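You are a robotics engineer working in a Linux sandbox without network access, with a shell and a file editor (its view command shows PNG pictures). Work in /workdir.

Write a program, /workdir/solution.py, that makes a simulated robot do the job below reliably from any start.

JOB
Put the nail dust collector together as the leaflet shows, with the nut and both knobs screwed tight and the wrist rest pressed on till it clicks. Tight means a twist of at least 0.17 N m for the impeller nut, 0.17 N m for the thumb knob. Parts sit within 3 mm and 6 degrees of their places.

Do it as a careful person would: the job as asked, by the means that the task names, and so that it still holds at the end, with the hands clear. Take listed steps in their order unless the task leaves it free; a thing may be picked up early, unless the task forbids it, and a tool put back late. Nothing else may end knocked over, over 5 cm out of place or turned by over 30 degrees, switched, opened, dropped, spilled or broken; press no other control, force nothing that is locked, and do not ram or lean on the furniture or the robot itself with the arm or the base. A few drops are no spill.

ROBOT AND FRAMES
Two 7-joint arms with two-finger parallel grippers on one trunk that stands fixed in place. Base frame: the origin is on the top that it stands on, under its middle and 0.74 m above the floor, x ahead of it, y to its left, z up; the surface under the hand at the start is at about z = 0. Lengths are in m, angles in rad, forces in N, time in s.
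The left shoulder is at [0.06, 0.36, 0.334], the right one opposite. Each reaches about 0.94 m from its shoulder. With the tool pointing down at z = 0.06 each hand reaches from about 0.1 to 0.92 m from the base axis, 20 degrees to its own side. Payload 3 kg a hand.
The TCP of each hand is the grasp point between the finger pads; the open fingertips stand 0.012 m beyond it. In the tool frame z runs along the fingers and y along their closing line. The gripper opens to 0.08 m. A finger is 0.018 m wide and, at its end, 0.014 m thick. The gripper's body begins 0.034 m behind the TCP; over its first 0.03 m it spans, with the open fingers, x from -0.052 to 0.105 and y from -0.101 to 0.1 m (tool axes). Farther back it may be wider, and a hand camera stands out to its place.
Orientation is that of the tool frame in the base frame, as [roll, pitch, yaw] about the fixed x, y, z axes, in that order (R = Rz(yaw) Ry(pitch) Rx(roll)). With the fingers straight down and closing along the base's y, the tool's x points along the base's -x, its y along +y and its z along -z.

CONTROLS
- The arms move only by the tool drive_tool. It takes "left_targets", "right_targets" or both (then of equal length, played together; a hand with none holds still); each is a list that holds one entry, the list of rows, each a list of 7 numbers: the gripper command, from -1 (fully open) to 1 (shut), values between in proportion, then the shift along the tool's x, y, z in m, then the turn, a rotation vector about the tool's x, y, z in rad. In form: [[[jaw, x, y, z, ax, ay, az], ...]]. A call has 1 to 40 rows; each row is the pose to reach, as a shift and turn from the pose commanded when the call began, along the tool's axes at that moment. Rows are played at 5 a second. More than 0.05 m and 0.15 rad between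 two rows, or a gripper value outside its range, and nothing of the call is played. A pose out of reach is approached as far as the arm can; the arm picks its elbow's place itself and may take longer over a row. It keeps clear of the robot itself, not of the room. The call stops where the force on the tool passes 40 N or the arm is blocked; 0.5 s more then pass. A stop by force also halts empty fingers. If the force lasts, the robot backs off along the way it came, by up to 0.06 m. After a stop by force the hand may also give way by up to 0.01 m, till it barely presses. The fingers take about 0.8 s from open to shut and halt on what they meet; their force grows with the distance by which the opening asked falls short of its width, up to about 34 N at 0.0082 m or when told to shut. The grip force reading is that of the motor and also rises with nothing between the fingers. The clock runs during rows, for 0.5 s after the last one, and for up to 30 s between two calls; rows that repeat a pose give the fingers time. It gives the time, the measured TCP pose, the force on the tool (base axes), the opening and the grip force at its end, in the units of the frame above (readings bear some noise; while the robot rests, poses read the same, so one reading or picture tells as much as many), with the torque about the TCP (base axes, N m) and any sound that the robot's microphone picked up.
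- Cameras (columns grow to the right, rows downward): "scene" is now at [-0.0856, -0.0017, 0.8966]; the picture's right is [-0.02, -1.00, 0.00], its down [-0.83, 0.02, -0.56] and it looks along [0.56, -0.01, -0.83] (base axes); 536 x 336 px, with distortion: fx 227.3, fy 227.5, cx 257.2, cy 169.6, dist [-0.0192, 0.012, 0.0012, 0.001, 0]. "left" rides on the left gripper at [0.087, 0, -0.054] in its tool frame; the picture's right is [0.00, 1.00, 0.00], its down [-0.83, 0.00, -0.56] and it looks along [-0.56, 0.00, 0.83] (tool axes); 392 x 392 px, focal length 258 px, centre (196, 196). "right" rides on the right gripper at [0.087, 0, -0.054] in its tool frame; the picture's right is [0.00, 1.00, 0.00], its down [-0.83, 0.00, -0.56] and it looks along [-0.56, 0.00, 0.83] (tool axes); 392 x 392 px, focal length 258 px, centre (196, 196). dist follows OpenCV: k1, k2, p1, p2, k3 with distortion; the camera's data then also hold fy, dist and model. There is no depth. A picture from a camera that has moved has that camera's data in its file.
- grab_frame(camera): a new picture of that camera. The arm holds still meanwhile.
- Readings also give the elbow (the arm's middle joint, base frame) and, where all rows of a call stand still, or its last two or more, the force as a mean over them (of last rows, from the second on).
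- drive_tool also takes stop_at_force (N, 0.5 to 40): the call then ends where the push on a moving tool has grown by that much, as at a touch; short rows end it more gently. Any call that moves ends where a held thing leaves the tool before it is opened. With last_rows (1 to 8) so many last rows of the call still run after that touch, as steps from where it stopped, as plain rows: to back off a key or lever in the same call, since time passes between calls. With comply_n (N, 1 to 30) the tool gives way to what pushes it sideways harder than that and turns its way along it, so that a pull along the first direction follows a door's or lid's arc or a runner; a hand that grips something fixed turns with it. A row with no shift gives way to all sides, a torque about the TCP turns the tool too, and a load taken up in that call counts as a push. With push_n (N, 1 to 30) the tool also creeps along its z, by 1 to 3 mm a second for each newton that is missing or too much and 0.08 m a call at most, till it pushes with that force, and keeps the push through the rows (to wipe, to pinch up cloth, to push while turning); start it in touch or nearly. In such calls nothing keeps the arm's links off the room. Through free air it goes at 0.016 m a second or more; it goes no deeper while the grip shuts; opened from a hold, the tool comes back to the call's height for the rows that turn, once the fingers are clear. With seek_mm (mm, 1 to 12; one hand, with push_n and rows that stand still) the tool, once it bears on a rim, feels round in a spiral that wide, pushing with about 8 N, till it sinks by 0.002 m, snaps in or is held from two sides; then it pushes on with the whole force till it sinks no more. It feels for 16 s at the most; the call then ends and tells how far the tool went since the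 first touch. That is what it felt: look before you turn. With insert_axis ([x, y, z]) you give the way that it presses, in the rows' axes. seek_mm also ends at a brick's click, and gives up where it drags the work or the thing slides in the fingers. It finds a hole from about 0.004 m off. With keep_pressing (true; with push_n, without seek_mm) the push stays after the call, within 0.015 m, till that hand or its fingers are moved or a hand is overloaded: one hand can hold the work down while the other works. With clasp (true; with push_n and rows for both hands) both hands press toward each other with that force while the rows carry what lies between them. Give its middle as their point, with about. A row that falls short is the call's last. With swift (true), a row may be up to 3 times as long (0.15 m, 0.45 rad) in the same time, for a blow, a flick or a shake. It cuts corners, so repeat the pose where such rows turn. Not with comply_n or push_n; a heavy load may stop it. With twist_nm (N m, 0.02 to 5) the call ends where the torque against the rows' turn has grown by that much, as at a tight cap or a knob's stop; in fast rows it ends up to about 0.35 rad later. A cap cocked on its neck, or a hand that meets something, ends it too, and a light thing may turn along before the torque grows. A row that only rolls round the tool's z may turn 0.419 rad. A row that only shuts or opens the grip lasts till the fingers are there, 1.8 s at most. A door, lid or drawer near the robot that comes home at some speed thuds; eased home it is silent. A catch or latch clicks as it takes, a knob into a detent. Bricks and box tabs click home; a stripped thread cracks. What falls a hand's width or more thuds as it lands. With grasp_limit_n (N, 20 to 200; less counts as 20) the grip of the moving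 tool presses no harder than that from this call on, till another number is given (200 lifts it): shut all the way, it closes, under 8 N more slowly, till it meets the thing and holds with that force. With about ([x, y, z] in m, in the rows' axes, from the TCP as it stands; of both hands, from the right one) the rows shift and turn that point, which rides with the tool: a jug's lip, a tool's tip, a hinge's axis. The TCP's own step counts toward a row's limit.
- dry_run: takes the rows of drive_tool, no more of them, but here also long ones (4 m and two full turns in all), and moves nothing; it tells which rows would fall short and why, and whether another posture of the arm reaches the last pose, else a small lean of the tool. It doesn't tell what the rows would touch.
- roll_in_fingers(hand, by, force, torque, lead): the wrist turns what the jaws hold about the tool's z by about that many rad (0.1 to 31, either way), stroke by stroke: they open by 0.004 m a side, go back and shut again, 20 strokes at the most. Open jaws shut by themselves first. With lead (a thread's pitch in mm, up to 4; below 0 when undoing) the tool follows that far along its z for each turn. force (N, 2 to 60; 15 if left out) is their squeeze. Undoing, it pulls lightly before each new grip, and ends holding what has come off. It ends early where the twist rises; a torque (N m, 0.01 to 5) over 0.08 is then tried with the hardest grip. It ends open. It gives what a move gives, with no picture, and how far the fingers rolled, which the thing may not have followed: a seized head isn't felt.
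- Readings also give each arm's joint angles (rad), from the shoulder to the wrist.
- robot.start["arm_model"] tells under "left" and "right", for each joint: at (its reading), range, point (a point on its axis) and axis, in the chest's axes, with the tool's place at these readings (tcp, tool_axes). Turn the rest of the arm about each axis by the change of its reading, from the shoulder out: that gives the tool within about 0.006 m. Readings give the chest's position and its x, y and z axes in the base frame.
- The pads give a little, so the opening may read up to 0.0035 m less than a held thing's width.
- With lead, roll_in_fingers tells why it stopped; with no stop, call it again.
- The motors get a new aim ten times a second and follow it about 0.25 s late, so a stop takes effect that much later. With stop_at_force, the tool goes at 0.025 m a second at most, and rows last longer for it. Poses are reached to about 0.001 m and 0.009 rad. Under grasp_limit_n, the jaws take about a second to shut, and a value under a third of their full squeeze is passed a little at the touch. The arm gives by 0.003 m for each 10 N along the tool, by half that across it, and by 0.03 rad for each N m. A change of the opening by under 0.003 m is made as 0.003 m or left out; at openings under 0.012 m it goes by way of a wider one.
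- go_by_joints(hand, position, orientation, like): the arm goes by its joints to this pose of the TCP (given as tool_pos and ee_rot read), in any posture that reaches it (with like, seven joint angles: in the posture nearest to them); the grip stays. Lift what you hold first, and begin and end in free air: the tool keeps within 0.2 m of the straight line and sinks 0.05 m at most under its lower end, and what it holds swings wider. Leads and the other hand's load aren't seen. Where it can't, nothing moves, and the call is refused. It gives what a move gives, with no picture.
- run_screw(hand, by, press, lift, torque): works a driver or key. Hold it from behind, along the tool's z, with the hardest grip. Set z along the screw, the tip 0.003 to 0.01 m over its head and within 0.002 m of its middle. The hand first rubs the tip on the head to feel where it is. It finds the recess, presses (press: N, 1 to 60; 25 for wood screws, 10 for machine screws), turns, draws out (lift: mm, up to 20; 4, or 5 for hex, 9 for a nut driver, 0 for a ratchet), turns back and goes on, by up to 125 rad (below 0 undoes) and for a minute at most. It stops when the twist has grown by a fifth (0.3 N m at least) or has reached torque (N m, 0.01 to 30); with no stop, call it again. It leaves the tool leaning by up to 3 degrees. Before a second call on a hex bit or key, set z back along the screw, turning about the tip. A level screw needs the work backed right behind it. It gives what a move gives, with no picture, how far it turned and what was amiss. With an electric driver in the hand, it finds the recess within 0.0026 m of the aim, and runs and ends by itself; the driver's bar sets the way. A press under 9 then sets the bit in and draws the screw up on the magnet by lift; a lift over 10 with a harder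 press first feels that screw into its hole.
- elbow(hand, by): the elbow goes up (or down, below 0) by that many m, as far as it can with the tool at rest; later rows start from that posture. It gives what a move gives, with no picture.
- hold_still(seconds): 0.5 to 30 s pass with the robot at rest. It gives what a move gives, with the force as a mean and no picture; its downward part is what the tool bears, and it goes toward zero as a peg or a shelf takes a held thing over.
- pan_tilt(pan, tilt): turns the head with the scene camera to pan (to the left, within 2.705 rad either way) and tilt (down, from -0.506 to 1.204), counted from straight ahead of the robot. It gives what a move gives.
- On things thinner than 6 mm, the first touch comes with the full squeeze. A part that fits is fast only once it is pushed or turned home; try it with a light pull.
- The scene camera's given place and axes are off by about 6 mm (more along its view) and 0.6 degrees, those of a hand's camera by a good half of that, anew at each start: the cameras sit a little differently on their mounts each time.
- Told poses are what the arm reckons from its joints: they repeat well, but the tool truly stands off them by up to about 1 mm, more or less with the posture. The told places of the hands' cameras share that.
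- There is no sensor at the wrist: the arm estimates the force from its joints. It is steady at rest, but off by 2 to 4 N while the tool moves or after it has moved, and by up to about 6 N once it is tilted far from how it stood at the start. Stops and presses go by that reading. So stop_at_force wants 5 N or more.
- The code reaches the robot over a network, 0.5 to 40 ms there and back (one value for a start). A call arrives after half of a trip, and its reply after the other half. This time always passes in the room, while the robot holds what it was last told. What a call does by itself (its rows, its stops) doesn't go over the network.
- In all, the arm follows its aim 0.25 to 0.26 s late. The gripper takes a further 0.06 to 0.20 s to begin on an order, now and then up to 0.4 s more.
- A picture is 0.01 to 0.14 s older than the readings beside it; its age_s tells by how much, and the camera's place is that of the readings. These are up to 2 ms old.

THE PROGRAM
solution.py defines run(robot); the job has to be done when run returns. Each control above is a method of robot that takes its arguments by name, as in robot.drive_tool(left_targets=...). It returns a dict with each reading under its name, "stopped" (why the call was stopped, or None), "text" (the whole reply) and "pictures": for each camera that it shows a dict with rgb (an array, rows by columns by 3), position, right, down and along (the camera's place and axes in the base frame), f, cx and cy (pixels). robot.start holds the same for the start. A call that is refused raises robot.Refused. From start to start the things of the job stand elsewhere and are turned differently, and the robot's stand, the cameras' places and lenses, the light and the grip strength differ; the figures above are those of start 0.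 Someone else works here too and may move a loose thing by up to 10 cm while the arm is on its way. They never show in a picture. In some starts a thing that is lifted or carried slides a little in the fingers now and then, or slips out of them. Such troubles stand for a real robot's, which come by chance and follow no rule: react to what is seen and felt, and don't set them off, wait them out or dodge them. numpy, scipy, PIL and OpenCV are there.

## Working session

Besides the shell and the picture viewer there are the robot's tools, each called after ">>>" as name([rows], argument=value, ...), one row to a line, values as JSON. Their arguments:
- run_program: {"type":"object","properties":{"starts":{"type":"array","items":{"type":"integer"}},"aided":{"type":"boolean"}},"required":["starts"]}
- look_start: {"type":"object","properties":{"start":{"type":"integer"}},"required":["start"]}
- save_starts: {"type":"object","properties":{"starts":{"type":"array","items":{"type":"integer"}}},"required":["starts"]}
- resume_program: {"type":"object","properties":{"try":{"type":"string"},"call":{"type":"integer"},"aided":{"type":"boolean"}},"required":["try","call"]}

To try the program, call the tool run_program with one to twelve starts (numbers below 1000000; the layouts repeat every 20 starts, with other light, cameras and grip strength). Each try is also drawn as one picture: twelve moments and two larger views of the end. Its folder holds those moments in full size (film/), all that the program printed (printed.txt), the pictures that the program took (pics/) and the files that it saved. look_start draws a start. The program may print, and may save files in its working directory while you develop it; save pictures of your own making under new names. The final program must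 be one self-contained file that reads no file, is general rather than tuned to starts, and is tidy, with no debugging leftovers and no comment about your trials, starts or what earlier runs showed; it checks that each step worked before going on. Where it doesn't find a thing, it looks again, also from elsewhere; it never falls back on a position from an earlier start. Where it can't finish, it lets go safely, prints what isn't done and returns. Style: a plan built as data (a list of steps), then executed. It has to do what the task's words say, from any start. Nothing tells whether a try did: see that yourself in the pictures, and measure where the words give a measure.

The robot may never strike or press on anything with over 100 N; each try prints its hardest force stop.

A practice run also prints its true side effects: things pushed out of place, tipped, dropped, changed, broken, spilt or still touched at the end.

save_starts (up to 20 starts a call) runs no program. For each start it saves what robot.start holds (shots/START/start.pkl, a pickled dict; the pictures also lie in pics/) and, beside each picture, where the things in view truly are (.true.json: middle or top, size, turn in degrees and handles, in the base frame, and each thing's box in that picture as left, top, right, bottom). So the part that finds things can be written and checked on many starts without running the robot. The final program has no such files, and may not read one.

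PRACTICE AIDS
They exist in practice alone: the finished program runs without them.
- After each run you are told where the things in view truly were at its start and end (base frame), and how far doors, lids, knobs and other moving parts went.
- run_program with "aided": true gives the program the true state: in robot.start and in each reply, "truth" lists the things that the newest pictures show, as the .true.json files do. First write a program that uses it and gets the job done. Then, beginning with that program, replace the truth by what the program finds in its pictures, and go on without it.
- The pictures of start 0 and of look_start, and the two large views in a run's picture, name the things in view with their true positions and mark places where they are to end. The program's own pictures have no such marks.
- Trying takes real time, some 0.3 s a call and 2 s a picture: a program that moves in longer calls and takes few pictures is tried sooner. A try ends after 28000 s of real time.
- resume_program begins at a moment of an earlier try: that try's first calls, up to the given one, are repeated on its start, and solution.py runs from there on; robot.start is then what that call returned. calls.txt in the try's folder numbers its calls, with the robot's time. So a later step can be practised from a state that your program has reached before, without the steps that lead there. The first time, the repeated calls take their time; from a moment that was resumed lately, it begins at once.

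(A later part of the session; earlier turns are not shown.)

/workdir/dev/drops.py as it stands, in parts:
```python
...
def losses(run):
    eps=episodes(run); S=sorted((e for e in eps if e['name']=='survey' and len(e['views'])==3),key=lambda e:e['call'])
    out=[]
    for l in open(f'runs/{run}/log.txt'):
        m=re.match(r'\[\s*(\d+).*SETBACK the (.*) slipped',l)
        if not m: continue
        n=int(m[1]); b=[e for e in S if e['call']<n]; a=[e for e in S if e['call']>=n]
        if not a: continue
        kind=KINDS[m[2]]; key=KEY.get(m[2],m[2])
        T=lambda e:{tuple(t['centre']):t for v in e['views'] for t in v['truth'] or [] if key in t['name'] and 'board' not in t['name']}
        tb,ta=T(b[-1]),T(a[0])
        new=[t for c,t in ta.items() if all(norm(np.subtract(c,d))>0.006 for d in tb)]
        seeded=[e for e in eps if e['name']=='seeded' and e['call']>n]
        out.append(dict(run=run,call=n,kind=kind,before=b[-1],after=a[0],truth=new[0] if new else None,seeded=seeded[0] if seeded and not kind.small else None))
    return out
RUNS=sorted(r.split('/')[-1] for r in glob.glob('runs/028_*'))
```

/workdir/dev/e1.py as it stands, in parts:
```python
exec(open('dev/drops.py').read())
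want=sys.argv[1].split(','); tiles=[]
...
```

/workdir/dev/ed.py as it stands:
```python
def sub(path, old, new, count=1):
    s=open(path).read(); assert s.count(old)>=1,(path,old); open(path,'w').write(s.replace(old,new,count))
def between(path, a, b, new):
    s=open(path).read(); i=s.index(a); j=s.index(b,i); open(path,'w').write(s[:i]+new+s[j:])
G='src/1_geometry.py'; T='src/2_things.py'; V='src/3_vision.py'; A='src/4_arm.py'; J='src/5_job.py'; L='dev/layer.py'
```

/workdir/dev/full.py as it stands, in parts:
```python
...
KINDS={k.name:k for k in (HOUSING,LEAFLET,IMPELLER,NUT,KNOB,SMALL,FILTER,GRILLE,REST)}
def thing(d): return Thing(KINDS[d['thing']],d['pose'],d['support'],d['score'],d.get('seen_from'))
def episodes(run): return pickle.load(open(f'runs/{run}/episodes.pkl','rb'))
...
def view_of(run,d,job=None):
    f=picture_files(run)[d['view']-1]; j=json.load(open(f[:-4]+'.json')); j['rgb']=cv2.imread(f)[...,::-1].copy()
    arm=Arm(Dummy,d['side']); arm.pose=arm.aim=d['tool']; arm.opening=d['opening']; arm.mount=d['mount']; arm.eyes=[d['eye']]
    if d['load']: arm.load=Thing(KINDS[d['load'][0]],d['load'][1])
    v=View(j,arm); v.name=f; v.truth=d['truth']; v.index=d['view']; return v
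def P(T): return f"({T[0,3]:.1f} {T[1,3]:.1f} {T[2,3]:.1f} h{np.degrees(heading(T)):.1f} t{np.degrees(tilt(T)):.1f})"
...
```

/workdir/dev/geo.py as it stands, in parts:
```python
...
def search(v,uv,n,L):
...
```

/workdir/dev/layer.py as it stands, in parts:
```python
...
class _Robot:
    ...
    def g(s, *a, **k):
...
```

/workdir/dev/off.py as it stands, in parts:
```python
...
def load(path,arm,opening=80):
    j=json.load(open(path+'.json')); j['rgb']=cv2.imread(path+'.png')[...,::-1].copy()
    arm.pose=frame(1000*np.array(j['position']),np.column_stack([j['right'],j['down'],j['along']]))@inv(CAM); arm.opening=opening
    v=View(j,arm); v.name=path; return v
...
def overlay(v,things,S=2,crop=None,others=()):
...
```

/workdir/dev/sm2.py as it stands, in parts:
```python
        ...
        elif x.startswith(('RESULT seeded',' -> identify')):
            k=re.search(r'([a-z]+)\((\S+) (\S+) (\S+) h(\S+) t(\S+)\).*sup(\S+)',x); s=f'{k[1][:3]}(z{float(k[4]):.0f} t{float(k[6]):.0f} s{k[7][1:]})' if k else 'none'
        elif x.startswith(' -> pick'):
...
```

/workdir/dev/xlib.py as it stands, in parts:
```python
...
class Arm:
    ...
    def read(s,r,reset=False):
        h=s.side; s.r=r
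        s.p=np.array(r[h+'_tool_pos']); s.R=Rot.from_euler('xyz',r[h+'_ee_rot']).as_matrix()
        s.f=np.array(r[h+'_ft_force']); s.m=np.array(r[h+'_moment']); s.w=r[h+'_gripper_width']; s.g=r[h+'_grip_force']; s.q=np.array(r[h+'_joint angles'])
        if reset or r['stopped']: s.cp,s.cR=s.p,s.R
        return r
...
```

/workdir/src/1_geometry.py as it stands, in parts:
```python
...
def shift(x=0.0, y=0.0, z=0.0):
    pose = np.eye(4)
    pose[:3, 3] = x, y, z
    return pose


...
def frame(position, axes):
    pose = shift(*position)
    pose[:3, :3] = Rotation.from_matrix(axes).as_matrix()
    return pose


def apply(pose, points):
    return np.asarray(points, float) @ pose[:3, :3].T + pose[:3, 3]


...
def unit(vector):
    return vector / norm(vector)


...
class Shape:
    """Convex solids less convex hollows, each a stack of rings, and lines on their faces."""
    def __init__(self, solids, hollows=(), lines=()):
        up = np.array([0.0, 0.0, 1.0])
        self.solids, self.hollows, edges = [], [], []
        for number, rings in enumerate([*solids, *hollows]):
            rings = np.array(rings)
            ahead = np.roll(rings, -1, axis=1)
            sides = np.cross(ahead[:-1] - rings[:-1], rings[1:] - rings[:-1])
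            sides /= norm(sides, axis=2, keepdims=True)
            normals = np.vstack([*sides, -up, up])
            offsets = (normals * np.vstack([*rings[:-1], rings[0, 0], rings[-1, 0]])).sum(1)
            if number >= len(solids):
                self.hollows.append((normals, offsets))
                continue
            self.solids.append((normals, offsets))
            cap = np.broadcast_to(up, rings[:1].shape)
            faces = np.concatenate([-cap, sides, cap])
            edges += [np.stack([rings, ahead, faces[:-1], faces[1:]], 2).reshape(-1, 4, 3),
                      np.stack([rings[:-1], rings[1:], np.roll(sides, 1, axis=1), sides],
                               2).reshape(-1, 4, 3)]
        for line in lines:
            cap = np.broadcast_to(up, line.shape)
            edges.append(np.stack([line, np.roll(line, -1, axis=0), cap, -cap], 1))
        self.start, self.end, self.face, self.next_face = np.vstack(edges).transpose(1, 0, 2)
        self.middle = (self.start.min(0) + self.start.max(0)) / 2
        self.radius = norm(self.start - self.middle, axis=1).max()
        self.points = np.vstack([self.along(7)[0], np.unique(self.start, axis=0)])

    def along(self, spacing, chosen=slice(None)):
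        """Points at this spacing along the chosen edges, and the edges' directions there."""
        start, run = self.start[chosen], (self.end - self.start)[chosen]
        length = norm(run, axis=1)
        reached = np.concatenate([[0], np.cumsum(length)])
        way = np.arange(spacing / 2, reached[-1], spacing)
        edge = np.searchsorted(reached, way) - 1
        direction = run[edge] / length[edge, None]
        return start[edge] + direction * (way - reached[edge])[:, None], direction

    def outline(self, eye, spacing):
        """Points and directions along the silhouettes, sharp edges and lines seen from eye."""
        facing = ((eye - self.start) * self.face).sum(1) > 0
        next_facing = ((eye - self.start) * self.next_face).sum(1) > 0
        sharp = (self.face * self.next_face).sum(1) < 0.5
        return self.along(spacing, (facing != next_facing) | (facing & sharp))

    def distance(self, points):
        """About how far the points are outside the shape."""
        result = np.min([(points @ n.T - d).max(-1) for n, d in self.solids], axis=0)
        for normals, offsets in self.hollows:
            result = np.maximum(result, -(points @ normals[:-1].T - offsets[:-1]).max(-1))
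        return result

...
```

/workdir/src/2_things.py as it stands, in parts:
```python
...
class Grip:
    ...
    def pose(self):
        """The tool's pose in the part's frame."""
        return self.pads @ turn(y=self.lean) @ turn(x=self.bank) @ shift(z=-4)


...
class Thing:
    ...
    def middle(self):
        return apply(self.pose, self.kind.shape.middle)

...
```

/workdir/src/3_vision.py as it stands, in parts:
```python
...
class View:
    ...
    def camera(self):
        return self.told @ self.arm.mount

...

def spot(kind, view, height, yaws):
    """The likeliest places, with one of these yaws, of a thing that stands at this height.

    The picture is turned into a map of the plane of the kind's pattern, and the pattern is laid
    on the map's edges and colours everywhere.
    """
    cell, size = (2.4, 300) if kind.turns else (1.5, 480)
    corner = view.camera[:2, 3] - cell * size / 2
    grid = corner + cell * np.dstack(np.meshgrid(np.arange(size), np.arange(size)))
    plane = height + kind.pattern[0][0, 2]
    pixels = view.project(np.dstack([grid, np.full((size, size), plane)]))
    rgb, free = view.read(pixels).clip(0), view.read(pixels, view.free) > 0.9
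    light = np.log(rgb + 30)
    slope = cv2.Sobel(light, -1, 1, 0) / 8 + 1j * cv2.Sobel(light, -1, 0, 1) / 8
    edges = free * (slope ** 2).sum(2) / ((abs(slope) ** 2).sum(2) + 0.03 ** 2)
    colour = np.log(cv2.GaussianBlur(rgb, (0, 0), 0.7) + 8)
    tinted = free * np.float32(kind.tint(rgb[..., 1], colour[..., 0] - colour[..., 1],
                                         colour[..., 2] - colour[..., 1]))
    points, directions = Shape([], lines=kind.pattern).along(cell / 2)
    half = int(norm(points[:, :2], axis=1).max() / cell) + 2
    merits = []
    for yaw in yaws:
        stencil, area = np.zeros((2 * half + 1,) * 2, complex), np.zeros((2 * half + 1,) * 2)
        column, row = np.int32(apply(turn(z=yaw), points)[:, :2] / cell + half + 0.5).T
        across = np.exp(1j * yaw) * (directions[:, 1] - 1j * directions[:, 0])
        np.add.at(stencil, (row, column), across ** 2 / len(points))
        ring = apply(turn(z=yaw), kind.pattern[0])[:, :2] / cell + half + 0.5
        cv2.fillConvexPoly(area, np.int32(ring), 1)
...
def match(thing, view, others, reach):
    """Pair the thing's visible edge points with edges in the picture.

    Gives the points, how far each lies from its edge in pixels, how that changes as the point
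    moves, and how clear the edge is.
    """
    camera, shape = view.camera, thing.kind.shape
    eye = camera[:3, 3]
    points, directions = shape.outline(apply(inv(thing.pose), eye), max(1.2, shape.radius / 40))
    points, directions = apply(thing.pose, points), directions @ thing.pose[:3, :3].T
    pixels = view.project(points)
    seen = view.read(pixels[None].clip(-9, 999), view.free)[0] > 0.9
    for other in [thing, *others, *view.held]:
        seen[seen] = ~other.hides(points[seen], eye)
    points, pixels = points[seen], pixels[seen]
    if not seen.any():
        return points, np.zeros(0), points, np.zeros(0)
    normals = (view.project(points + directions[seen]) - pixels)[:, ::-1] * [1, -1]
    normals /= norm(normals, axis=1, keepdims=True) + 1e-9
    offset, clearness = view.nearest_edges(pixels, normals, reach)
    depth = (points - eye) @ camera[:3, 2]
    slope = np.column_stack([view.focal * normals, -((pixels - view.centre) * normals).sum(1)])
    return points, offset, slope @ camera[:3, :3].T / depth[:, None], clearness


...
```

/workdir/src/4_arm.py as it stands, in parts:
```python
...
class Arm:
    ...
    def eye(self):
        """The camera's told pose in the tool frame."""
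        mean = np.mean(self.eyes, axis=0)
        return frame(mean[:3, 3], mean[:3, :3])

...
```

View /workdir/sv/m.png

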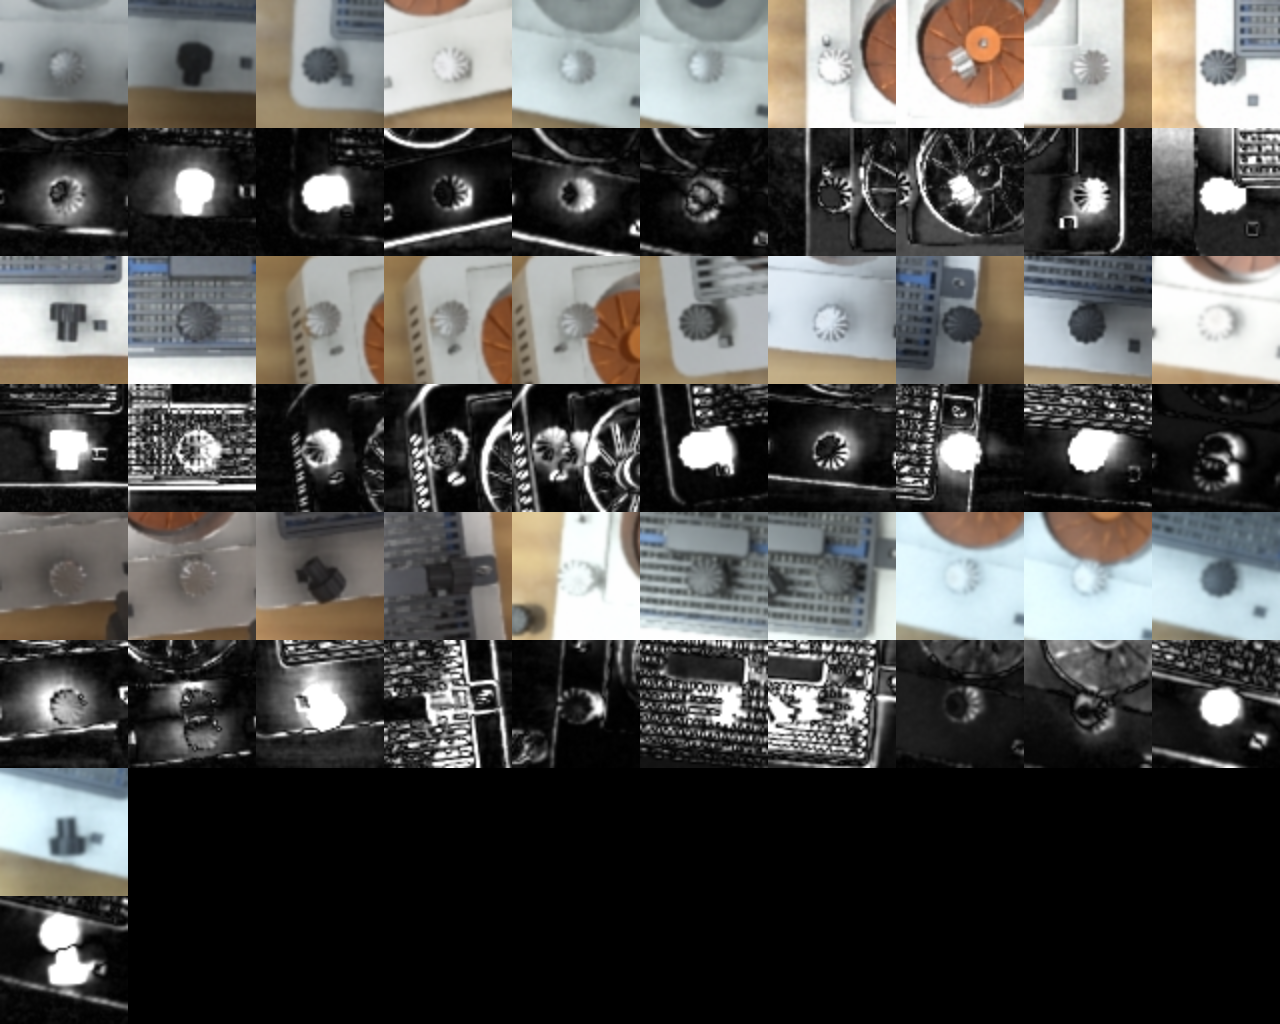

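```bash
cd /workdir && cat > dev/e2.py <<'E'
exec(open('dev/drops.py').read())
def traits(view):
    light=np.log(view.rgb+30)
    grain=abs(light-cv2.GaussianBlur(light,(0,0),1.5)).mean(2)
    return cv2.GaussianBlur(np.dstack([light-np.median(light,(0,1)),GR*grain]),(0,0),BL)
def change_map(kind,view,earlier):
    now,was=traits(view),traits(earlier); w=np.ones((WIN,WIN))
    change=norm(np.maximum(now-cv2.dilate(was,w),cv2.erode(was,w)-now).clip(0),axis=2)
    return cv2.GaussianBlur(view.free*np.tanh(change/TH)**2,(0,0),0.3*kind.shape.radius)
data=[]
for run in RUNS:
    lost=[l for l in open(f'runs/{run}/log.txt')]
    for L in losses(run):
        if not L['truth']: continue
        line=[l for l in lost if re.match(r'\[\s*%d .*   drive'%L['call'],l)][0]; at=np.array([float(x) for x in re.search(r'\((\S+) (\S+) (\S+) h',line).groups()])
        data.append((L,at,[view_of(run,d) for d in L['after']['views']],[view_of(run,d) for d in L['before']['views']]))
for GR,BL,WIN,TH in eval(sys.argv[1]):
    res={}
    for L,at,A,B in data:
        kind=L['kind']; c=1000*np.array(L['truth']['centre']); G=[]
        for a,b in zip(A,B):
            m=change_map(kind,a,b)
            for r,q in zip(*np.nonzero((m==cv2.dilate(m,np.ones((15,15))))&(m>0.1))):
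                ray=a.camera[:3,:3]@[*((np.array([q,r])-a.centre)/a.focal),1]; eye=a.camera[:3,3]
                p=eye+ray*(c[2]-eye[2])/ray[2]; p40=eye+ray*(40-eye[2])/ray[2]
                G.append((m[r,q]*np.exp(-norm((p40-at)[:2])/150),m[r,q],norm(p-c)))
        G.sort(reverse=True); tol=10+0.25*kind.shape.radius
        rank=next((i for i,g in enumerate(G) if g[2]<tol),9)
        res.setdefault(kind.name,[]).append((rank,G[rank][2] if rank<9 and G else 99,norm((c-at)[:2])))
        if len(sys.argv)>2 and rank>0: print(L['run'],L['call'],kind.name,c,L['truth']['tilt'],'fell',round(norm((c-at)[:2])),'rank',rank,np.round(G[:3],2).tolist())
    print(GR,BL,WIN,TH,*[f"{k}: n{len(v)} first {sum(r==0 for r,*_ in v)} top3 {sum(r<3 for r,*_ in v)} err {np.median([e for _,e,_ in v]):.0f};" for k,v in res.items()])
print({k:np.percentile([x[2] for x in v],[50,80,95]).round() for k,v in res.items()})
E
python3 dev/e2.py "[(3,2,5,.08),(3,2,3,.08),(3,1.5,3,.08),(3,2,5,.05),(5,2,5,.08),(0,2,5,.08),(3,2,5,.12)]"; python3 dev/e2.py "[(3,2,5,.08)]" v
```

```text
3 2 5 0.08 impeller: n21 first 13 top3 17 err 7; nut: n25 first 20 top3 23 err 8; filter: n19 first 16 top3 17 err 9; grille: n29 first 22 top3 22 err 16; knob: n24 first 20 top3 23 err 5;
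3 2 3 0.08 impeller: n21 first 16 top3 18 err 7; nut: n25 first 19 top3 22 err 6; filter: n19 first 15 top3 18 err 9; grille: n29 first 22 top3 23 err 15; knob: n24 first 19 top3 22 err 5;
3 1.5 3 0.08 impeller: n21 first 14 top3 17 err 7; nut: n25 first 19 top3 23 err 7; filter: n19 first 16 top3 18 err 9; grille: n29 first 22 top3 23 err 15; knob: n24 first 19 top3 22 err 5;
3 2 5 0.05 impeller: n21 first 13 top3 16 err 7; nut: n25 first 17 top3 22 err 6; filter: n19 first 17 top3 18 err 10; grille: n29 first 22 top3 23 err 15; knob: n24 first 20 top3 23 err 4;
5 2 5 0.08 impeller: n21 first 13 top3 18 err 7; nut: n25 first 19 top3 23 err 6; filter: n19 first 17 top3 18 err 9; grille: n29 first 22 top3 23 err 16; knob: n24 first 20 top3 23 err 4;
0 2 5 0.08 impeller: n21 first 13 top3 17 err 7; nut: n25 first 18 top3 22 err 8; filter: n19 first 14 top3 14 err 8; grille: n29 first 20 top3 22 err 16; knob: n24 first 21 top3 23 err 5;
3 2 5 0.12 impeller: n21 first 14 top3 19 err 7; nut: n25 first 21 top3 23 err 8; filter: n19 first 14 top3 15 err 9; grille: n29 first 21 top3 22 err 16; knob: n24 first 20 top3 23 err 5;
{'impeller': array([38., 60., 73.]), 'nut': array([15., 35., 52.]), 'filter': array([56., 77., 89.]), 'grille': array([ 44.,  67., 103.]), 'knob': array([ 42.,  91., 152.])}
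028_start24 335 impeller [ 465. -131.   45.] 69 fell 18 rank 9 [[0.6, 0.88, 47.83], [0.43, 0.96, 116.33], [0.35, 0.88, 153.05]]
028_start24 388 impeller [ 471. -133.   45.] 66 fell 14 rank 9 [[0.56, 0.99, 95.02], [0.38, 0.54, 40.06], [0.36, 0.95, 156.32]]
028_start24 1216 grille [491.  -8.  88.] 2 fell 24 rank 9 [[0.38, 0.66, 88.28], [0.34, 0.58, 45.08], [0.2, 0.22, 73.96]]
028_start24 1435 knob [584. -18.  71.] 69 fell 118 rank 1 [[0.51, 0.83, 125.52], [0.46, 0.99, 4.87], [0.45, 0.88, 130.16]]
028_start28 196 impeller [ 405. -101.   63.] 13 fell 1 rank 1 [[0.68, 0.79, 25.18], [0.63, 0.73, 4.6], [0.61, 0.74, 38.12]]
028_start30 139 impeller [ 410. -126.   18.] 171 fell 126 rank 2 [[0.49, 1.0, 163.16], [0.37, 1.0, 27.13], [0.36, 0.96, 9.22]]
028_start30 427 nut [501.  25.  68.] 0 fell 12 rank 2 [[0.55, 0.57, 17.89], [0.38, 0.46, 15.08], [0.34, 0.37, 8.87]]
028_start30 599 filter [382. 198.  15.] 0 fell 92 rank 9 [[0.53, 0.83, 30.66], [0.43, 0.61, 37.72]]
028_start30 787 grille [376. 150.  56.] 30 fell 58 rank 9 [[0.74, 0.76, 65.48], [0.65, 0.7, 56.13], [0.02, 0.11, 258.9]]
028_start30 964 grille [374. 141.  57.] 48 fell 40 rank 9 [[0.63, 0.76, 53.52], [0.63, 0.73, 48.62], [0.05, 0.84, 435.36]]
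028_start31 193 impeller [ 453. -133.   10.] 0 fell 73 rank 2 [[0.73, 0.91, 61.38], [0.62, 0.81, 36.33], [0.49, 0.9, 2.68]]
028_start31 948 filter [450.  27.  77.] 18 fell 13 rank 9 [[0.47, 0.61, 54.67], [0.35, 0.46, 40.1], [0.34, 0.54, 59.34]]
028_start33 248 impeller [ 461. -227.   80.] 18 fell 7 rank 9 [[0.54, 0.54, 23.39], [0.5, 0.79, 52.3], [0.43, 0.99, 105.34]]
028_start33 498 nut [ 462. -238.   68.] 0 fell 9 rank 9 [[0.4, 0.55, 21.18], [0.33, 0.38, 19.67], [0.3, 0.32, 19.07]]
028_start33 557 nut [ 464. -222.   68.] 0 fell 10 rank 1 [[0.68, 0.81, 21.84], [0.64, 0.71, 7.99], [0.59, 0.64, 7.45]]
028_start33 1268 knob [ 645. -312.   12.] 90 fell 156 rank 2 [[0.51, 0.92, 54.31], [0.48, 0.97, 54.5], [0.33, 0.95, 3.27]]
028_start34 535 nut [607. -74.  68.] 0 fell 21 rank 1 [[0.83, 0.97, 17.69], [0.81, 0.95, 9.08], [0.32, 0.78, 141.4]]
028_start34 740 filter [545.  85.  15.] 0 fell 80 rank 2 [[0.32, 0.55, 72.81], [0.31, 0.62, 67.19], [0.3, 0.62, 23.15]]
028_start34 1244 knob [ 670.  345. -726.] 0 fell 238 rank 9 [[0.42, 0.82, 408.79], [0.4, 0.91, 889.66], [0.29, 0.81, 377.24]]
028_start35 162 impeller [ 500. -179.   62.] 12 fell 2 rank 1 [[0.73, 0.94, 26.8], [0.7, 0.82, 14.89], [0.62, 0.77, 36.73]]
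028_start35 1225 grille [548. -18.  50.] 26 fell 121 rank 9 [[0.25, 0.47, 36.17], [0.23, 0.46, 39.57], [0.13, 0.39, 50.05]]
028_start38 196 impeller [ 451. -252.   10.] 0 fell 46 rank 9 [[0.38, 0.99, 182.29], [0.37, 0.94, 182.93], [0.32, 0.41, 22.43]]
028_start38 948 grille [498.  30.  51.] 29 fell 42 rank 9 [[0.58, 0.59, 42.34], [0.37, 0.57, 32.97], [0.02, 0.12, 289.68]]
028_start39 564 nut [493. -27.  68.] 0 fell 10 rank 9 [[0.69, 0.96, 50.64], [0.51, 0.79, 78.8], [0.5, 0.73, 58.89]]
028_start39 1039 grille [495. 112.  50.] 37 fell 31 rank 9 [[0.07, 0.1, 75.65], [0.04, 0.24, 279.46], [0.01, 0.35, 475.76]]
028_start39 1096 grille [490. 108.  50.] 37 fell 12 rank 9 [[0.17, 0.22, 34.89], [0.11, 0.17, 68.47], [0.08, 0.52, 281.16]]
028_start39 1394 knob [532.  -7.  72.] 90 fell 31 rank 1 [[0.85, 0.89, 24.34], [0.7, 0.9, 4.75], [0.12, 0.45, 217.25]]
3 2 5 0.08 impeller: n21 first 13 top3 17 err 7; nut: n25 first 20 top3 23 err 8; filter: n19 first 16 top3 17 err 9; grille: n29 first 22 top3 22 err 16; knob: n24 first 20 top3 23 err 5;
{'impeller': array([38., 60., 73.]), 'nut': array([15., 35., 52.]), 'filter': array([56., 77., 89.]), 'grille': array([ 44.,  67., 103.]), 'knob': array([ 42.,  91., 152.])}
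```

```bash
cd /workdir && python3 - <<'E'
s=open('dev/drops.py').read()
s=s.replace("        seeded=[e","        starts=[int(re.match(r'\\[\\s*(\\d+)',x)[1]) for x in open(f'runs/{run}/log.txt') if 'RESULT' in x and 'after drops' in x]; s0=max([x for x in starts if x<n],default=0); first=[e for e in S if e['call']>=s0][0 if s0 else 1]\n        seeded=[e")
s=s.replace("before=b[-1]","before=first")
open('dev/drops.py','w').write(s)
E
python3 dev/e2.py "[(3,2,3,.08),(3,2,5,.12),(3,2,3,.12),(3,2,3,.18)]"; python3 dev/e2.py "[(3,2,3,.12)]" v
```

```text
3 2 3 0.08 impeller: n21 first 19 top3 20 err 6; nut: n25 first 25 top3 25 err 6; filter: n19 first 19 top3 19 err 7; grille: n29 first 28 top3 28 err 11; knob: n24 first 17 top3 20 err 6;
3 2 5 0.12 impeller: n21 first 19 top3 21 err 5; nut: n25 first 24 top3 25 err 5; filter: n19 first 18 top3 19 err 6; grille: n29 first 29 top3 29 err 8; knob: n24 first 19 top3 22 err 5;
3 2 3 0.12 impeller: n21 first 19 top3 21 err 6; nut: n25 first 24 top3 25 err 4; filter: n19 first 19 top3 19 err 6; grille: n29 first 28 top3 28 err 9; knob: n24 first 18 top3 22 err 5;
3 2 3 0.18 impeller: n21 first 19 top3 21 err 6; nut: n25 first 25 top3 25 err 4; filter: n19 first 18 top3 19 err 5; grille: n29 first 29 top3 29 err 9; knob: n24 first 20 top3 22 err 4;
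{'impeller': array([38., 60., 73.]), 'nut': array([15., 35., 52.]), 'filter': array([56., 77., 89.]), 'grille': array([ 44.,  67., 103.]), 'knob': array([ 42.,  91., 152.])}
028_start24 1435 knob [584. -18.  71.] 69 fell 118 rank 1 [[0.55, 0.73, 118.61], [0.46, 0.99, 4.58], [0.42, 0.82, 127.32]]
028_start30 139 impeller [ 410. -126.   18.] 171 fell 126 rank 2 [[0.47, 1.0, 160.07], [0.38, 1.0, 23.15], [0.36, 0.94, 5.99]]
028_start31 1465 knob [529.  34.  72.] 90 fell 94 rank 2 [[0.82, 0.98, 61.4], [0.61, 0.97, 71.0], [0.52, 0.96, 1.5]]
028_start31 1680 knob [479.  -2.  89.] 0 fell 64 rank 9 [[0.89, 0.97, 39.72], [0.66, 0.97, 47.04], [0.58, 0.91, 90.4]]
028_start33 1268 knob [ 645. -312.   12.] 90 fell 156 rank 1 [[0.31, 0.46, 152.31], [0.31, 0.75, 8.41], [0.24, 0.56, 194.29]]
028_start34 535 nut [607. -74.  68.] 0 fell 21 rank 1 [[0.76, 0.89, 14.86], [0.75, 0.89, 8.6], [0.61, 0.71, 50.05]]
028_start34 1244 knob [ 670.  345. -726.] 0 fell 238 rank 9 [[0.37, 0.72, 408.94], [0.29, 0.42, 177.64], [0.26, 0.52, 253.76]]
028_start35 1518 knob [ 440. -322.   12.] 90 fell 127 rank 2 [[0.61, 0.92, 122.23], [0.54, 0.78, 119.27], [0.48, 0.97, 7.28]]
028_start36 1071 grille [661. 432.  19.] 3 fell 9 rank 9 [[0.31, 0.38, 34.46], [0.01, 0.16, 483.96], [0.0, 0.12, 571.12]]
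028_start39 106 impeller [ 413. -153.   28.] 25 fell 73 rank 1 [[0.6, 1.0, 30.22], [0.54, 0.91, 6.61], [0.36, 0.99, 182.06]]
3 2 3 0.12 impeller: n21 first 19 top3 21 err 6; nut: n25 first 24 top3 25 err 4; filter: n19 first 19 top3 19 err 6; grille: n29 first 28 top3 28 err 9; knob: n24 first 18 top3 22 err 5;
{'impeller': array([38., 60., 73.]), 'nut': array([15., 35., 52.]), 'filter': array([56., 77., 89.]), 'grille': array([ 44.,  67., 103.]), 'knob': array([ 42.,  91., 152.])}
```

```bash
cd /workdir && cp -r src dev/src_v3 && python3 - <<'E'
exec(open('dev/ed.py').read())
between(G, '''    def along(self, spacing''', '''    def distance(self, points):''', '''    def along(self, spacing, chosen=slice(None)):
        """Points at this spacing along the chosen edges, with the numbers of their edges."""
        edges = np.arange(len(self.start))[chosen]
        reached = np.concatenate([[0], np.cumsum(self.length[edges])])
        way = np.arange(spacing / 2, reached[-1], spacing)
        count = np.searchsorted(reached, way) - 1
        edges = edges[count]
        return self.start[edges] + self.direction[edges] * (way - reached[count])[:, None], edges

    def showing(self, eye, edges=slice(None)):
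        """Which edges are silhouettes, sharp edges or lines as seen from an eye, or from many."""
        start, face, next_face = self.start[edges], self.face[edges], self.next_face[edges]
        facing = eye @ face.T > (start * face).sum(1)
        next_facing = eye @ next_face.T > (start * next_face).sum(1)
        return (facing != next_facing) | (facing & ((face * next_face).sum(1) < 0.5))

''')
sub(G, '''        self.start, self.end, self.face, self.next_face = np.vstack(edges).transpose(1, 0, 2)
''', '''        self.start, end, self.face, self.next_face = np.vstack(edges).transpose(1, 0, 2)
        self.length = norm(end - self.start, axis=1)
        self.direction = (end - self.start) / self.length[:, None]
''')
sub(V, '''    points, directions = shape.outline(apply(inv(thing.pose), eye), max(1.2, shape.radius / 40))
    points, directions = apply(thing.pose, points), directions @ thing.pose[:3, :3].T
''', '''    showing = shape.showing(apply(inv(thing.pose), eye))
    points, edges = shape.along(max(1.2, shape.radius / 40), showing)
    points, directions = apply(thing.pose, points), shape.direction[edges] @ thing.pose[:3, :3].T
''')
sub(V, '''    light = np.log(rgb + 30)
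    slope = cv2.Sobel(light, -1, 1, 0) / 8 + 1j * cv2.Sobel(light, -1, 0, 1) / 8
    edges = free * (slope ** 2).sum(2) / ((abs(slope) ** 2).sum(2) + 0.03 ** 2)
''', '''    edges = free * edge_field(np.log(rgb + 30), 0.03)
''')
sub(V, '''    points, directions = Shape([], lines=kind.pattern).along(cell / 2)
''', '''    pattern = Shape([], lines=kind.pattern)
    points, numbers = pattern.along(cell / 2)
    directions = pattern.direction[numbers]
''')
sub(V, '''def spot(kind, view, height, yaws):''', '''def edge_field(light, faint):
    """The edges of an image as complex numbers: twice the angle of their normal, and up to 1."""
    slope = cv2.Sobel(light, -1, 1, 0) / 8 + 1j * cv2.Sobel(light, -1, 0, 1) / 8
    return (slope ** 2).sum(2) / ((abs(slope) ** 2).sum(2) + faint ** 2)


def spot(kind, view, height, yaws):''')
E
cat > dev/search.py <<'E'
OPT=dict(n=6000,faint=0.04,price=0.25,pts=160,rounds=8,levels=((8,600),(5,200),(3,60),(2,20)),small=0.6,spread=0.15,tint=0,keep=8)
def search(kind, guess, views, dice):
    o=OPT; shape = kind.shape
    points, edges = shape.along(shape.length.sum() / o['pts'])
    ends = np.float32(np.vstack([points, points + shape.direction[edges]]) - shape.middle)

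    def rate(axes, middles, fields):
        merit = 0
        for view, field in zip(views, fields):
            camera = view.camera
            local = (np.float32(camera[:3, :3].T @ axes) @ ends.T + np.float32((middles - camera[:3, 3]) @ camera[:3, :3])[..., None])
            pixels = (local[:, 0] + 1j * local[:, 1]) * (view.focal / np.maximum(local[:, 2], 1))
            at, ahead = np.split(pixels, 2, axis=1)
            found = cv2.remap(field, at.real + np.float32(view.centre[0]), at.imag + np.float32(view.centre[1]), cv2.INTER_LINEAR)
            run = (ahead - at) ** 2
            agree = -(found[..., 0] * run.real + found[..., 1] * run.imag) / (abs(run) + 1e-6) - o['price'] * found[..., 2]
            eyes = ((camera[:3, 3] - middles)[:, None] @ axes)[:, 0] + shape.middle
            merit = merit + (agree * shape.showing(eyes, edges)).sum(1)
        return merit

    sight = np.array([0, 0, 1]) if guess.seen_from is None else unit(guess.seen_from - guess.middle)
    count = o['n']
    axes = Rotation.random(count, dice).as_matrix()
    middles = (guess.middle + dice.normal(0, 2 + o['spread'] * shape.radius, (count, 3)) + dice.normal(0, 15, (count, 1)) * sight)
    for blur, count in o['levels']:
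        blur *= o['small'] if kind.small else 1
        fields = [edge_field(cv2.GaussianBlur(np.log(view.rgb + 30), (0, 0), blur), o['faint'] / blur) for view in views]
        fields = [np.float32(np.dstack([f.real, f.imag, np.ones(f.shape)]) * v.free[..., None]) for f, v in zip(fields, views)]
        merit = rate(axes, middles, fields)
        best = np.argsort(-merit)[:count]
        axes, middles, merit = axes[best], middles[best], merit[best]
        for _ in range(o['rounds']):
            steps = dice.normal(0, 0.5 * blur, (count, 6)) * (dice.random((count, 6)) < 0.6)
            new_axes = Rotation.from_rotvec(steps[:, :3] / (0.7 * shape.radius)).as_matrix() @ axes
            new_middles = middles + steps[:, 3:]
            new_merit = rate(new_axes, new_middles, fields)
            better = new_merit > merit
            axes[better], middles[better], merit[better] = new_axes[better], new_middles[better], new_merit[better]
    return [Thing(kind, frame(middles[i], axes[i]) @ shift(*-shape.middle)) for i in np.argsort(-merit)[:o['keep']]]
E
cat > dev/cases.py <<'E'
"""Collect close-look cases with known poses into a pickle."""
exec(open('dev/drops.py').read())
cases=[]
for run in RUNS:
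    for e in episodes(run):
        if e['name']=='seeded' and e['result']['support']>0.4: cases.append(dict(run=run,call=e['call'],ep=e,views=e['close'],kind=e['result']['thing'],truth=e['truth'],pose=e['result']['pose']))
        elif e['name']=='identify' and e['args'][0]['thing']=='nut or knob':
            g=thing(e['args'][0]); T=[t for t in e['args'][1][0]['truth'] or [] if ('nut' in t['name'] or 'knob' in t['name'])]
            T=[t for t in T if norm(1000*np.array(t['centre'][:2])-g.middle[:2])<25]
            r=e.get('result')
            if T and (T[0]['centre'][2]>0.025 or T[0]['tilt']>8) and not(g.seen_from is None and r): cases.append(dict(run=run,call=e['call'],ep=e,views=e['args'][1],kind='nut' if 'nut' in T[0]['name'] else 'knob',truth=T[0],pose=r and r['pose'],old=bool(r)))
for c in cases: c['ep']={k:c['ep'][k] for k in ('things','fitted')}
pickle.dump(cases,open('dev/cases.pkl','wb'))
import collections; print(collections.Counter(c['kind'] for c in cases), [(c['run'],c['call']) for c in cases if c.get('old') is False])
E
python3 dev/cases.py
cat > dev/e3.py <<'E'
exec(open('dev/drops.py').read()); exec(open('dev/search.py').read())
cases=[c for c in pickle.load(open('dev/cases.pkl','rb')) if c['kind'] in sys.argv[1].split(',')]
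for c in cases: c['V']=[view_of(c['run'],d) for d in c['views']]
def near(c,t,tol=1):
    k=KINDS[c['kind']]; m=1000*np.array(c['truth']['centre'])
    if c['pose'] is None: return norm(t.middle-m)<5*tol and abs(abs(t.pose[2,2])-abs(np.cos(np.radians(c['truth']['tilt']))))<0.25
    d=inv(c['pose'])@t.pose; w=lambda p:apply(p,[0,0,k.waist])
    return norm(w(t.pose)-w(c['pose']))<(4 if k.small else 8)*tol and abs(d[2,2])>np.cos((0.35 if k.small else 0.12)*tol) and (not k.turns or max(abs(d[0,0]),abs(d[0,1]))>np.cos(0.12*tol))
base=dict(OPT)
for opt in eval(sys.argv[2]):
    OPT.update(base); OPT.update(opt); res={}; t0=time.time(); dice=np.random.default_rng(1); bad=[]
    for c in cases:
        k=KINDS[c['kind']]; m=1000*np.array(c['truth']['centre'])
        g=Thing(k,shift(*m+dice.normal(0,[2+.07*k.shape.radius]*2+[12])-k.shape.middle))
        R=search(k,g,c['V'],dice); ok=[near(c,t) for t in R]
        res.setdefault(k.name,[]).append((ok[0],any(ok)))
        if not any(ok): bad.append((c['run'][9:],c['call']))
    print(opt,{k:f'{sum(a for a,b in v)},{sum(b for a,b in v)}/{len(v)}' for k,v in res.items()},f'{(time.time()-t0)/len(cases):.1f}s',bad if len(bad)<9 else '',flush=True)
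E
export OMP_NUM_THREADS=1 OPENBLAS_NUM_THREADS=1; python3 dev/e3.py impeller,filter,grille "[{}]" & python3 dev/e3.py nut,knob "[{}]"; wait
```

```text
Counter({'grille': 30, 'nut': 29, 'knob': 23, 'impeller': 22, 'filter': 21}) [('028_start24', 774), ('028_start24', 784), ('028_start31', 561), ('028_start35', 455), ('028_start35', 1603), ('028_start36', 543)]
{} {'nut': '8,15/29', 'knob': '22,23/23'} 0.4s 
{} {'impeller': '22,22/22', 'filter': '17,21/21', 'grille': '11,13/30'} 0.5s 
```

```bash
cd /workdir && export OMP_NUM_THREADS=1 OPENBLAS_NUM_THREADS=1; python3 dev/e3.py grille "[dict(faint=.08),dict(faint=.16),dict(faint=.3),dict(price=0),dict(price=.1,faint=.16),dict(price=.4),dict(n=20000,levels=((8,2000),(5,600),(3,150),(2,40))),dict(rounds=24),dict(levels=((12,600),(8,300),(5,200),(3,60),(2,20))),dict(levels=((5,600),(4,200),(3,60),(2,20)))]" & python3 dev/e3.py nut "[dict(faint=.02),dict(faint=.08),dict(small=.4),dict(small=1),dict(price=0),dict(price=.1),dict(price=.4),dict(rounds=24),dict(n=20000,levels=((8,2000),(5,600),(3,150),(2,40))),dict(small=.4,faint=.02,price=.1)]"; wait
```

```text
{'faint': 0.02} {'nut': '6,15/29'} 0.4s 
{'faint': 0.08} {'grille': '12,15/30'} 0.5s 
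{'faint': 0.08} {'nut': '6,18/29'} 0.4s 
{'faint': 0.16} {'grille': '6,10/30'} 0.6s 
{'small': 0.4} {'nut': '14,20/29'} 0.4s 
{'small': 1} {'nut': '4,6/29'} 0.4s 
{'faint': 0.3} {'grille': '3,5/30'} 0.6s 
{'price': 0} {'nut': '10,19/29'} 0.4s 
{'price': 0} {'grille': '7,11/30'} 0.5s 
{'price': 0.1} {'nut': '7,18/29'} 0.4s 
{'price': 0.1, 'faint': 0.16} {'grille': '13,15/30'} 0.5s 
{'price': 0.4} {'nut': '8,19/29'} 0.4s 
{'price': 0.4} {'grille': '8,12/30'} 0.6s 
{'rounds': 24} {'nut': '5,16/29'} 0.7s 
{'n': 20000, 'levels': ((8, 2000), (5, 600), (3, 150), (2, 40))} {'nut': '7,15/29'} 1.3s 
{'n': 20000, 'levels': ((8, 2000), (5, 600), (3, 150), (2, 40))} {'grille': '20,24/30'} 1.6s [('31', 1198), ('31', 1310), ('33', 1013), ('36', 1227), ('36', 1283), ('39', 1024)]
{'small': 0.4, 'faint': 0.02, 'price': 0.1} {'nut': '7,14/29'} 0.5s 
{'rounds': 24} {'grille': '27,29/30'} 0.9s [('31', 1310)]
{'levels': ((12, 600), (8, 300), (5, 200), (3, 60), (2, 20))} {'grille': '18,21/30'} 0.7s 
{'levels': ((5, 600), (4, 200), (3, 60), (2, 20))} {'grille': '7,11/30'} 0.6s 
```

```bash
cd /workdir && export OMP_NUM_THREADS=1 OPENBLAS_NUM_THREADS=1; python3 dev/e3.py grille,filter,impeller "[dict(rounds=40),dict(rounds=30,levels=((12,800),(8,400),(5,200),(3,60),(2,20))),dict(rounds=30,faint=.07,levels=((12,800),(8,400),(5,200),(3,60),(2,20))),dict(rounds=30,faint=.07,price=.15,levels=((10,1000),(6,400),(3.5,100),(2,30)))]" & python3 dev/e3.py nut,knob "[dict(small=.3,rounds=30),dict(small=.2,rounds=30),dict(small=.3,rounds=30,price=.1),dict(small=.3,rounds=30,faint=.08),dict(small=.3,rounds=30,faint=.08,price=.1),dict(small=.2,rounds=30,faint=.06,price=.1,n=20000,levels=((10,1000),(6,400),(3.5,100),(2,30)))]"; wait
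```

```text
{'small': 0.3, 'rounds': 30} {'nut': '15,21/29', 'knob': '22,22/23'} 0.8s 
{'small': 0.2, 'rounds': 30} {'nut': '12,19/29', 'knob': '22,22/23'} 0.8s 
{'rounds': 40} {'impeller': '22,22/22', 'filter': '21,21/21', 'grille': '29,29/30'} 1.3s [('36', 1283)]
{'small': 0.3, 'rounds': 30, 'price': 0.1} {'nut': '13,23/29', 'knob': '22,23/23'} 0.9s [('24', 867), ('33', 543), ('36', 759), ('36', 814), ('38', 431), ('38', 486)]
{'small': 0.3, 'rounds': 30, 'faint': 0.08} {'nut': '14,21/29', 'knob': '21,22/23'} 0.8s 
{'rounds': 30, 'levels': ((12, 800), (8, 400), (5, 200), (3, 60), (2, 20))} {'impeller': '22,22/22', 'filter': '21,21/21', 'grille': '29,29/30'} 1.5s [('39', 1081)]
{'small': 0.3, 'rounds': 30, 'faint': 0.08, 'price': 0.1} {'nut': '15,24/29', 'knob': '22,22/23'} 0.8s [('24', 867), ('33', 484), ('33', 543), ('36', 1756), ('38', 431), ('39', 463)]
{'small': 0.2, 'rounds': 30, 'faint': 0.06, 'price': 0.1, 'n': 20000, 'levels': ((10, 1000), (6, 400), (3.5, 100), (2, 30))} {'nut': '16,21/29', 'knob': '22,22/23'} 1.6s 
{'rounds': 30, 'faint': 0.07, 'levels': ((12, 800), (8, 400), (5, 200), (3, 60), (2, 20))} {'impeller': '22,22/22', 'filter': '21,21/21', 'grille': '27,28/30'} 1.4s [('34', 1050), ('39', 1144)]
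{'rounds': 30, 'faint': 0.07, 'price': 0.15, 'levels': ((10, 1000), (6, 400), (3.5, 100), (2, 30))} {'impeller': '22,22/22', 'filter': '21,21/21', 'grille': '30,30/30'} 1.2s []
```

```bash
cd /workdir && cat > dev/e4.py <<'E'
exec(open('dev/drops.py').read()); exec(open('dev/search.py').read())
OPT.update(dict(small=.3,rounds=30,faint=.07,price=.15,levels=((10,1000),(6,400),(3.5,100),(2,30))))
cases=[c for c in pickle.load(open('dev/cases.pkl','rb')) if (c['run'][9:],c['call']) in [('24', 867), ('33', 543), ('35', 455), ('38', 431), ('39', 463)]]
rows=[]; dice=np.random.default_rng(0)
for c in cases:
    V=[view_of(c['run'],d) for d in c['views']]; k=KINDS[c['kind']]; m=1000*np.array(c['truth']['centre'])
    tr=Thing(k,shift(*m-k.shape.middle)); R=search(k,tr,V,dice); print(c['run'],c['call'],m,P(R[0].pose),R[0].middle)
    rows.append(np.hstack([overlay(v,[tr,],3,70) for v in V]+[overlay(v,[R[0]],3,70) for v in V]))
cv2.imwrite('sv/m.png',np.vstack(rows))
E
python3 dev/e4.py
```

```text
028_start24 867 [577. -29.  68.] (564.8 -26.0 84.2 h104.9 t133.7) [569.96 -26.69  79.25]
028_start33 543 [ 462. -238.   68.] (452.7 -251.7 81.9 h-94.1 t120.6) [ 453.16 -245.49   78.28]
028_start35 455 [ 600. -173.   68.] (615.4 -180.0 80.0 h-89.4 t113.6) [ 608.88 -179.09   77.07]
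028_start38 431 [ 494. -184.   68.] (502.6 -200.9 51.2 h-75.9 t62.6) [ 503.14 -194.53   54.51]
028_start39 463 [504. -27.  68.] (486.8 -24.3 58.8 h-161.7 t62.9) [492.82 -26.43  62.07]
```

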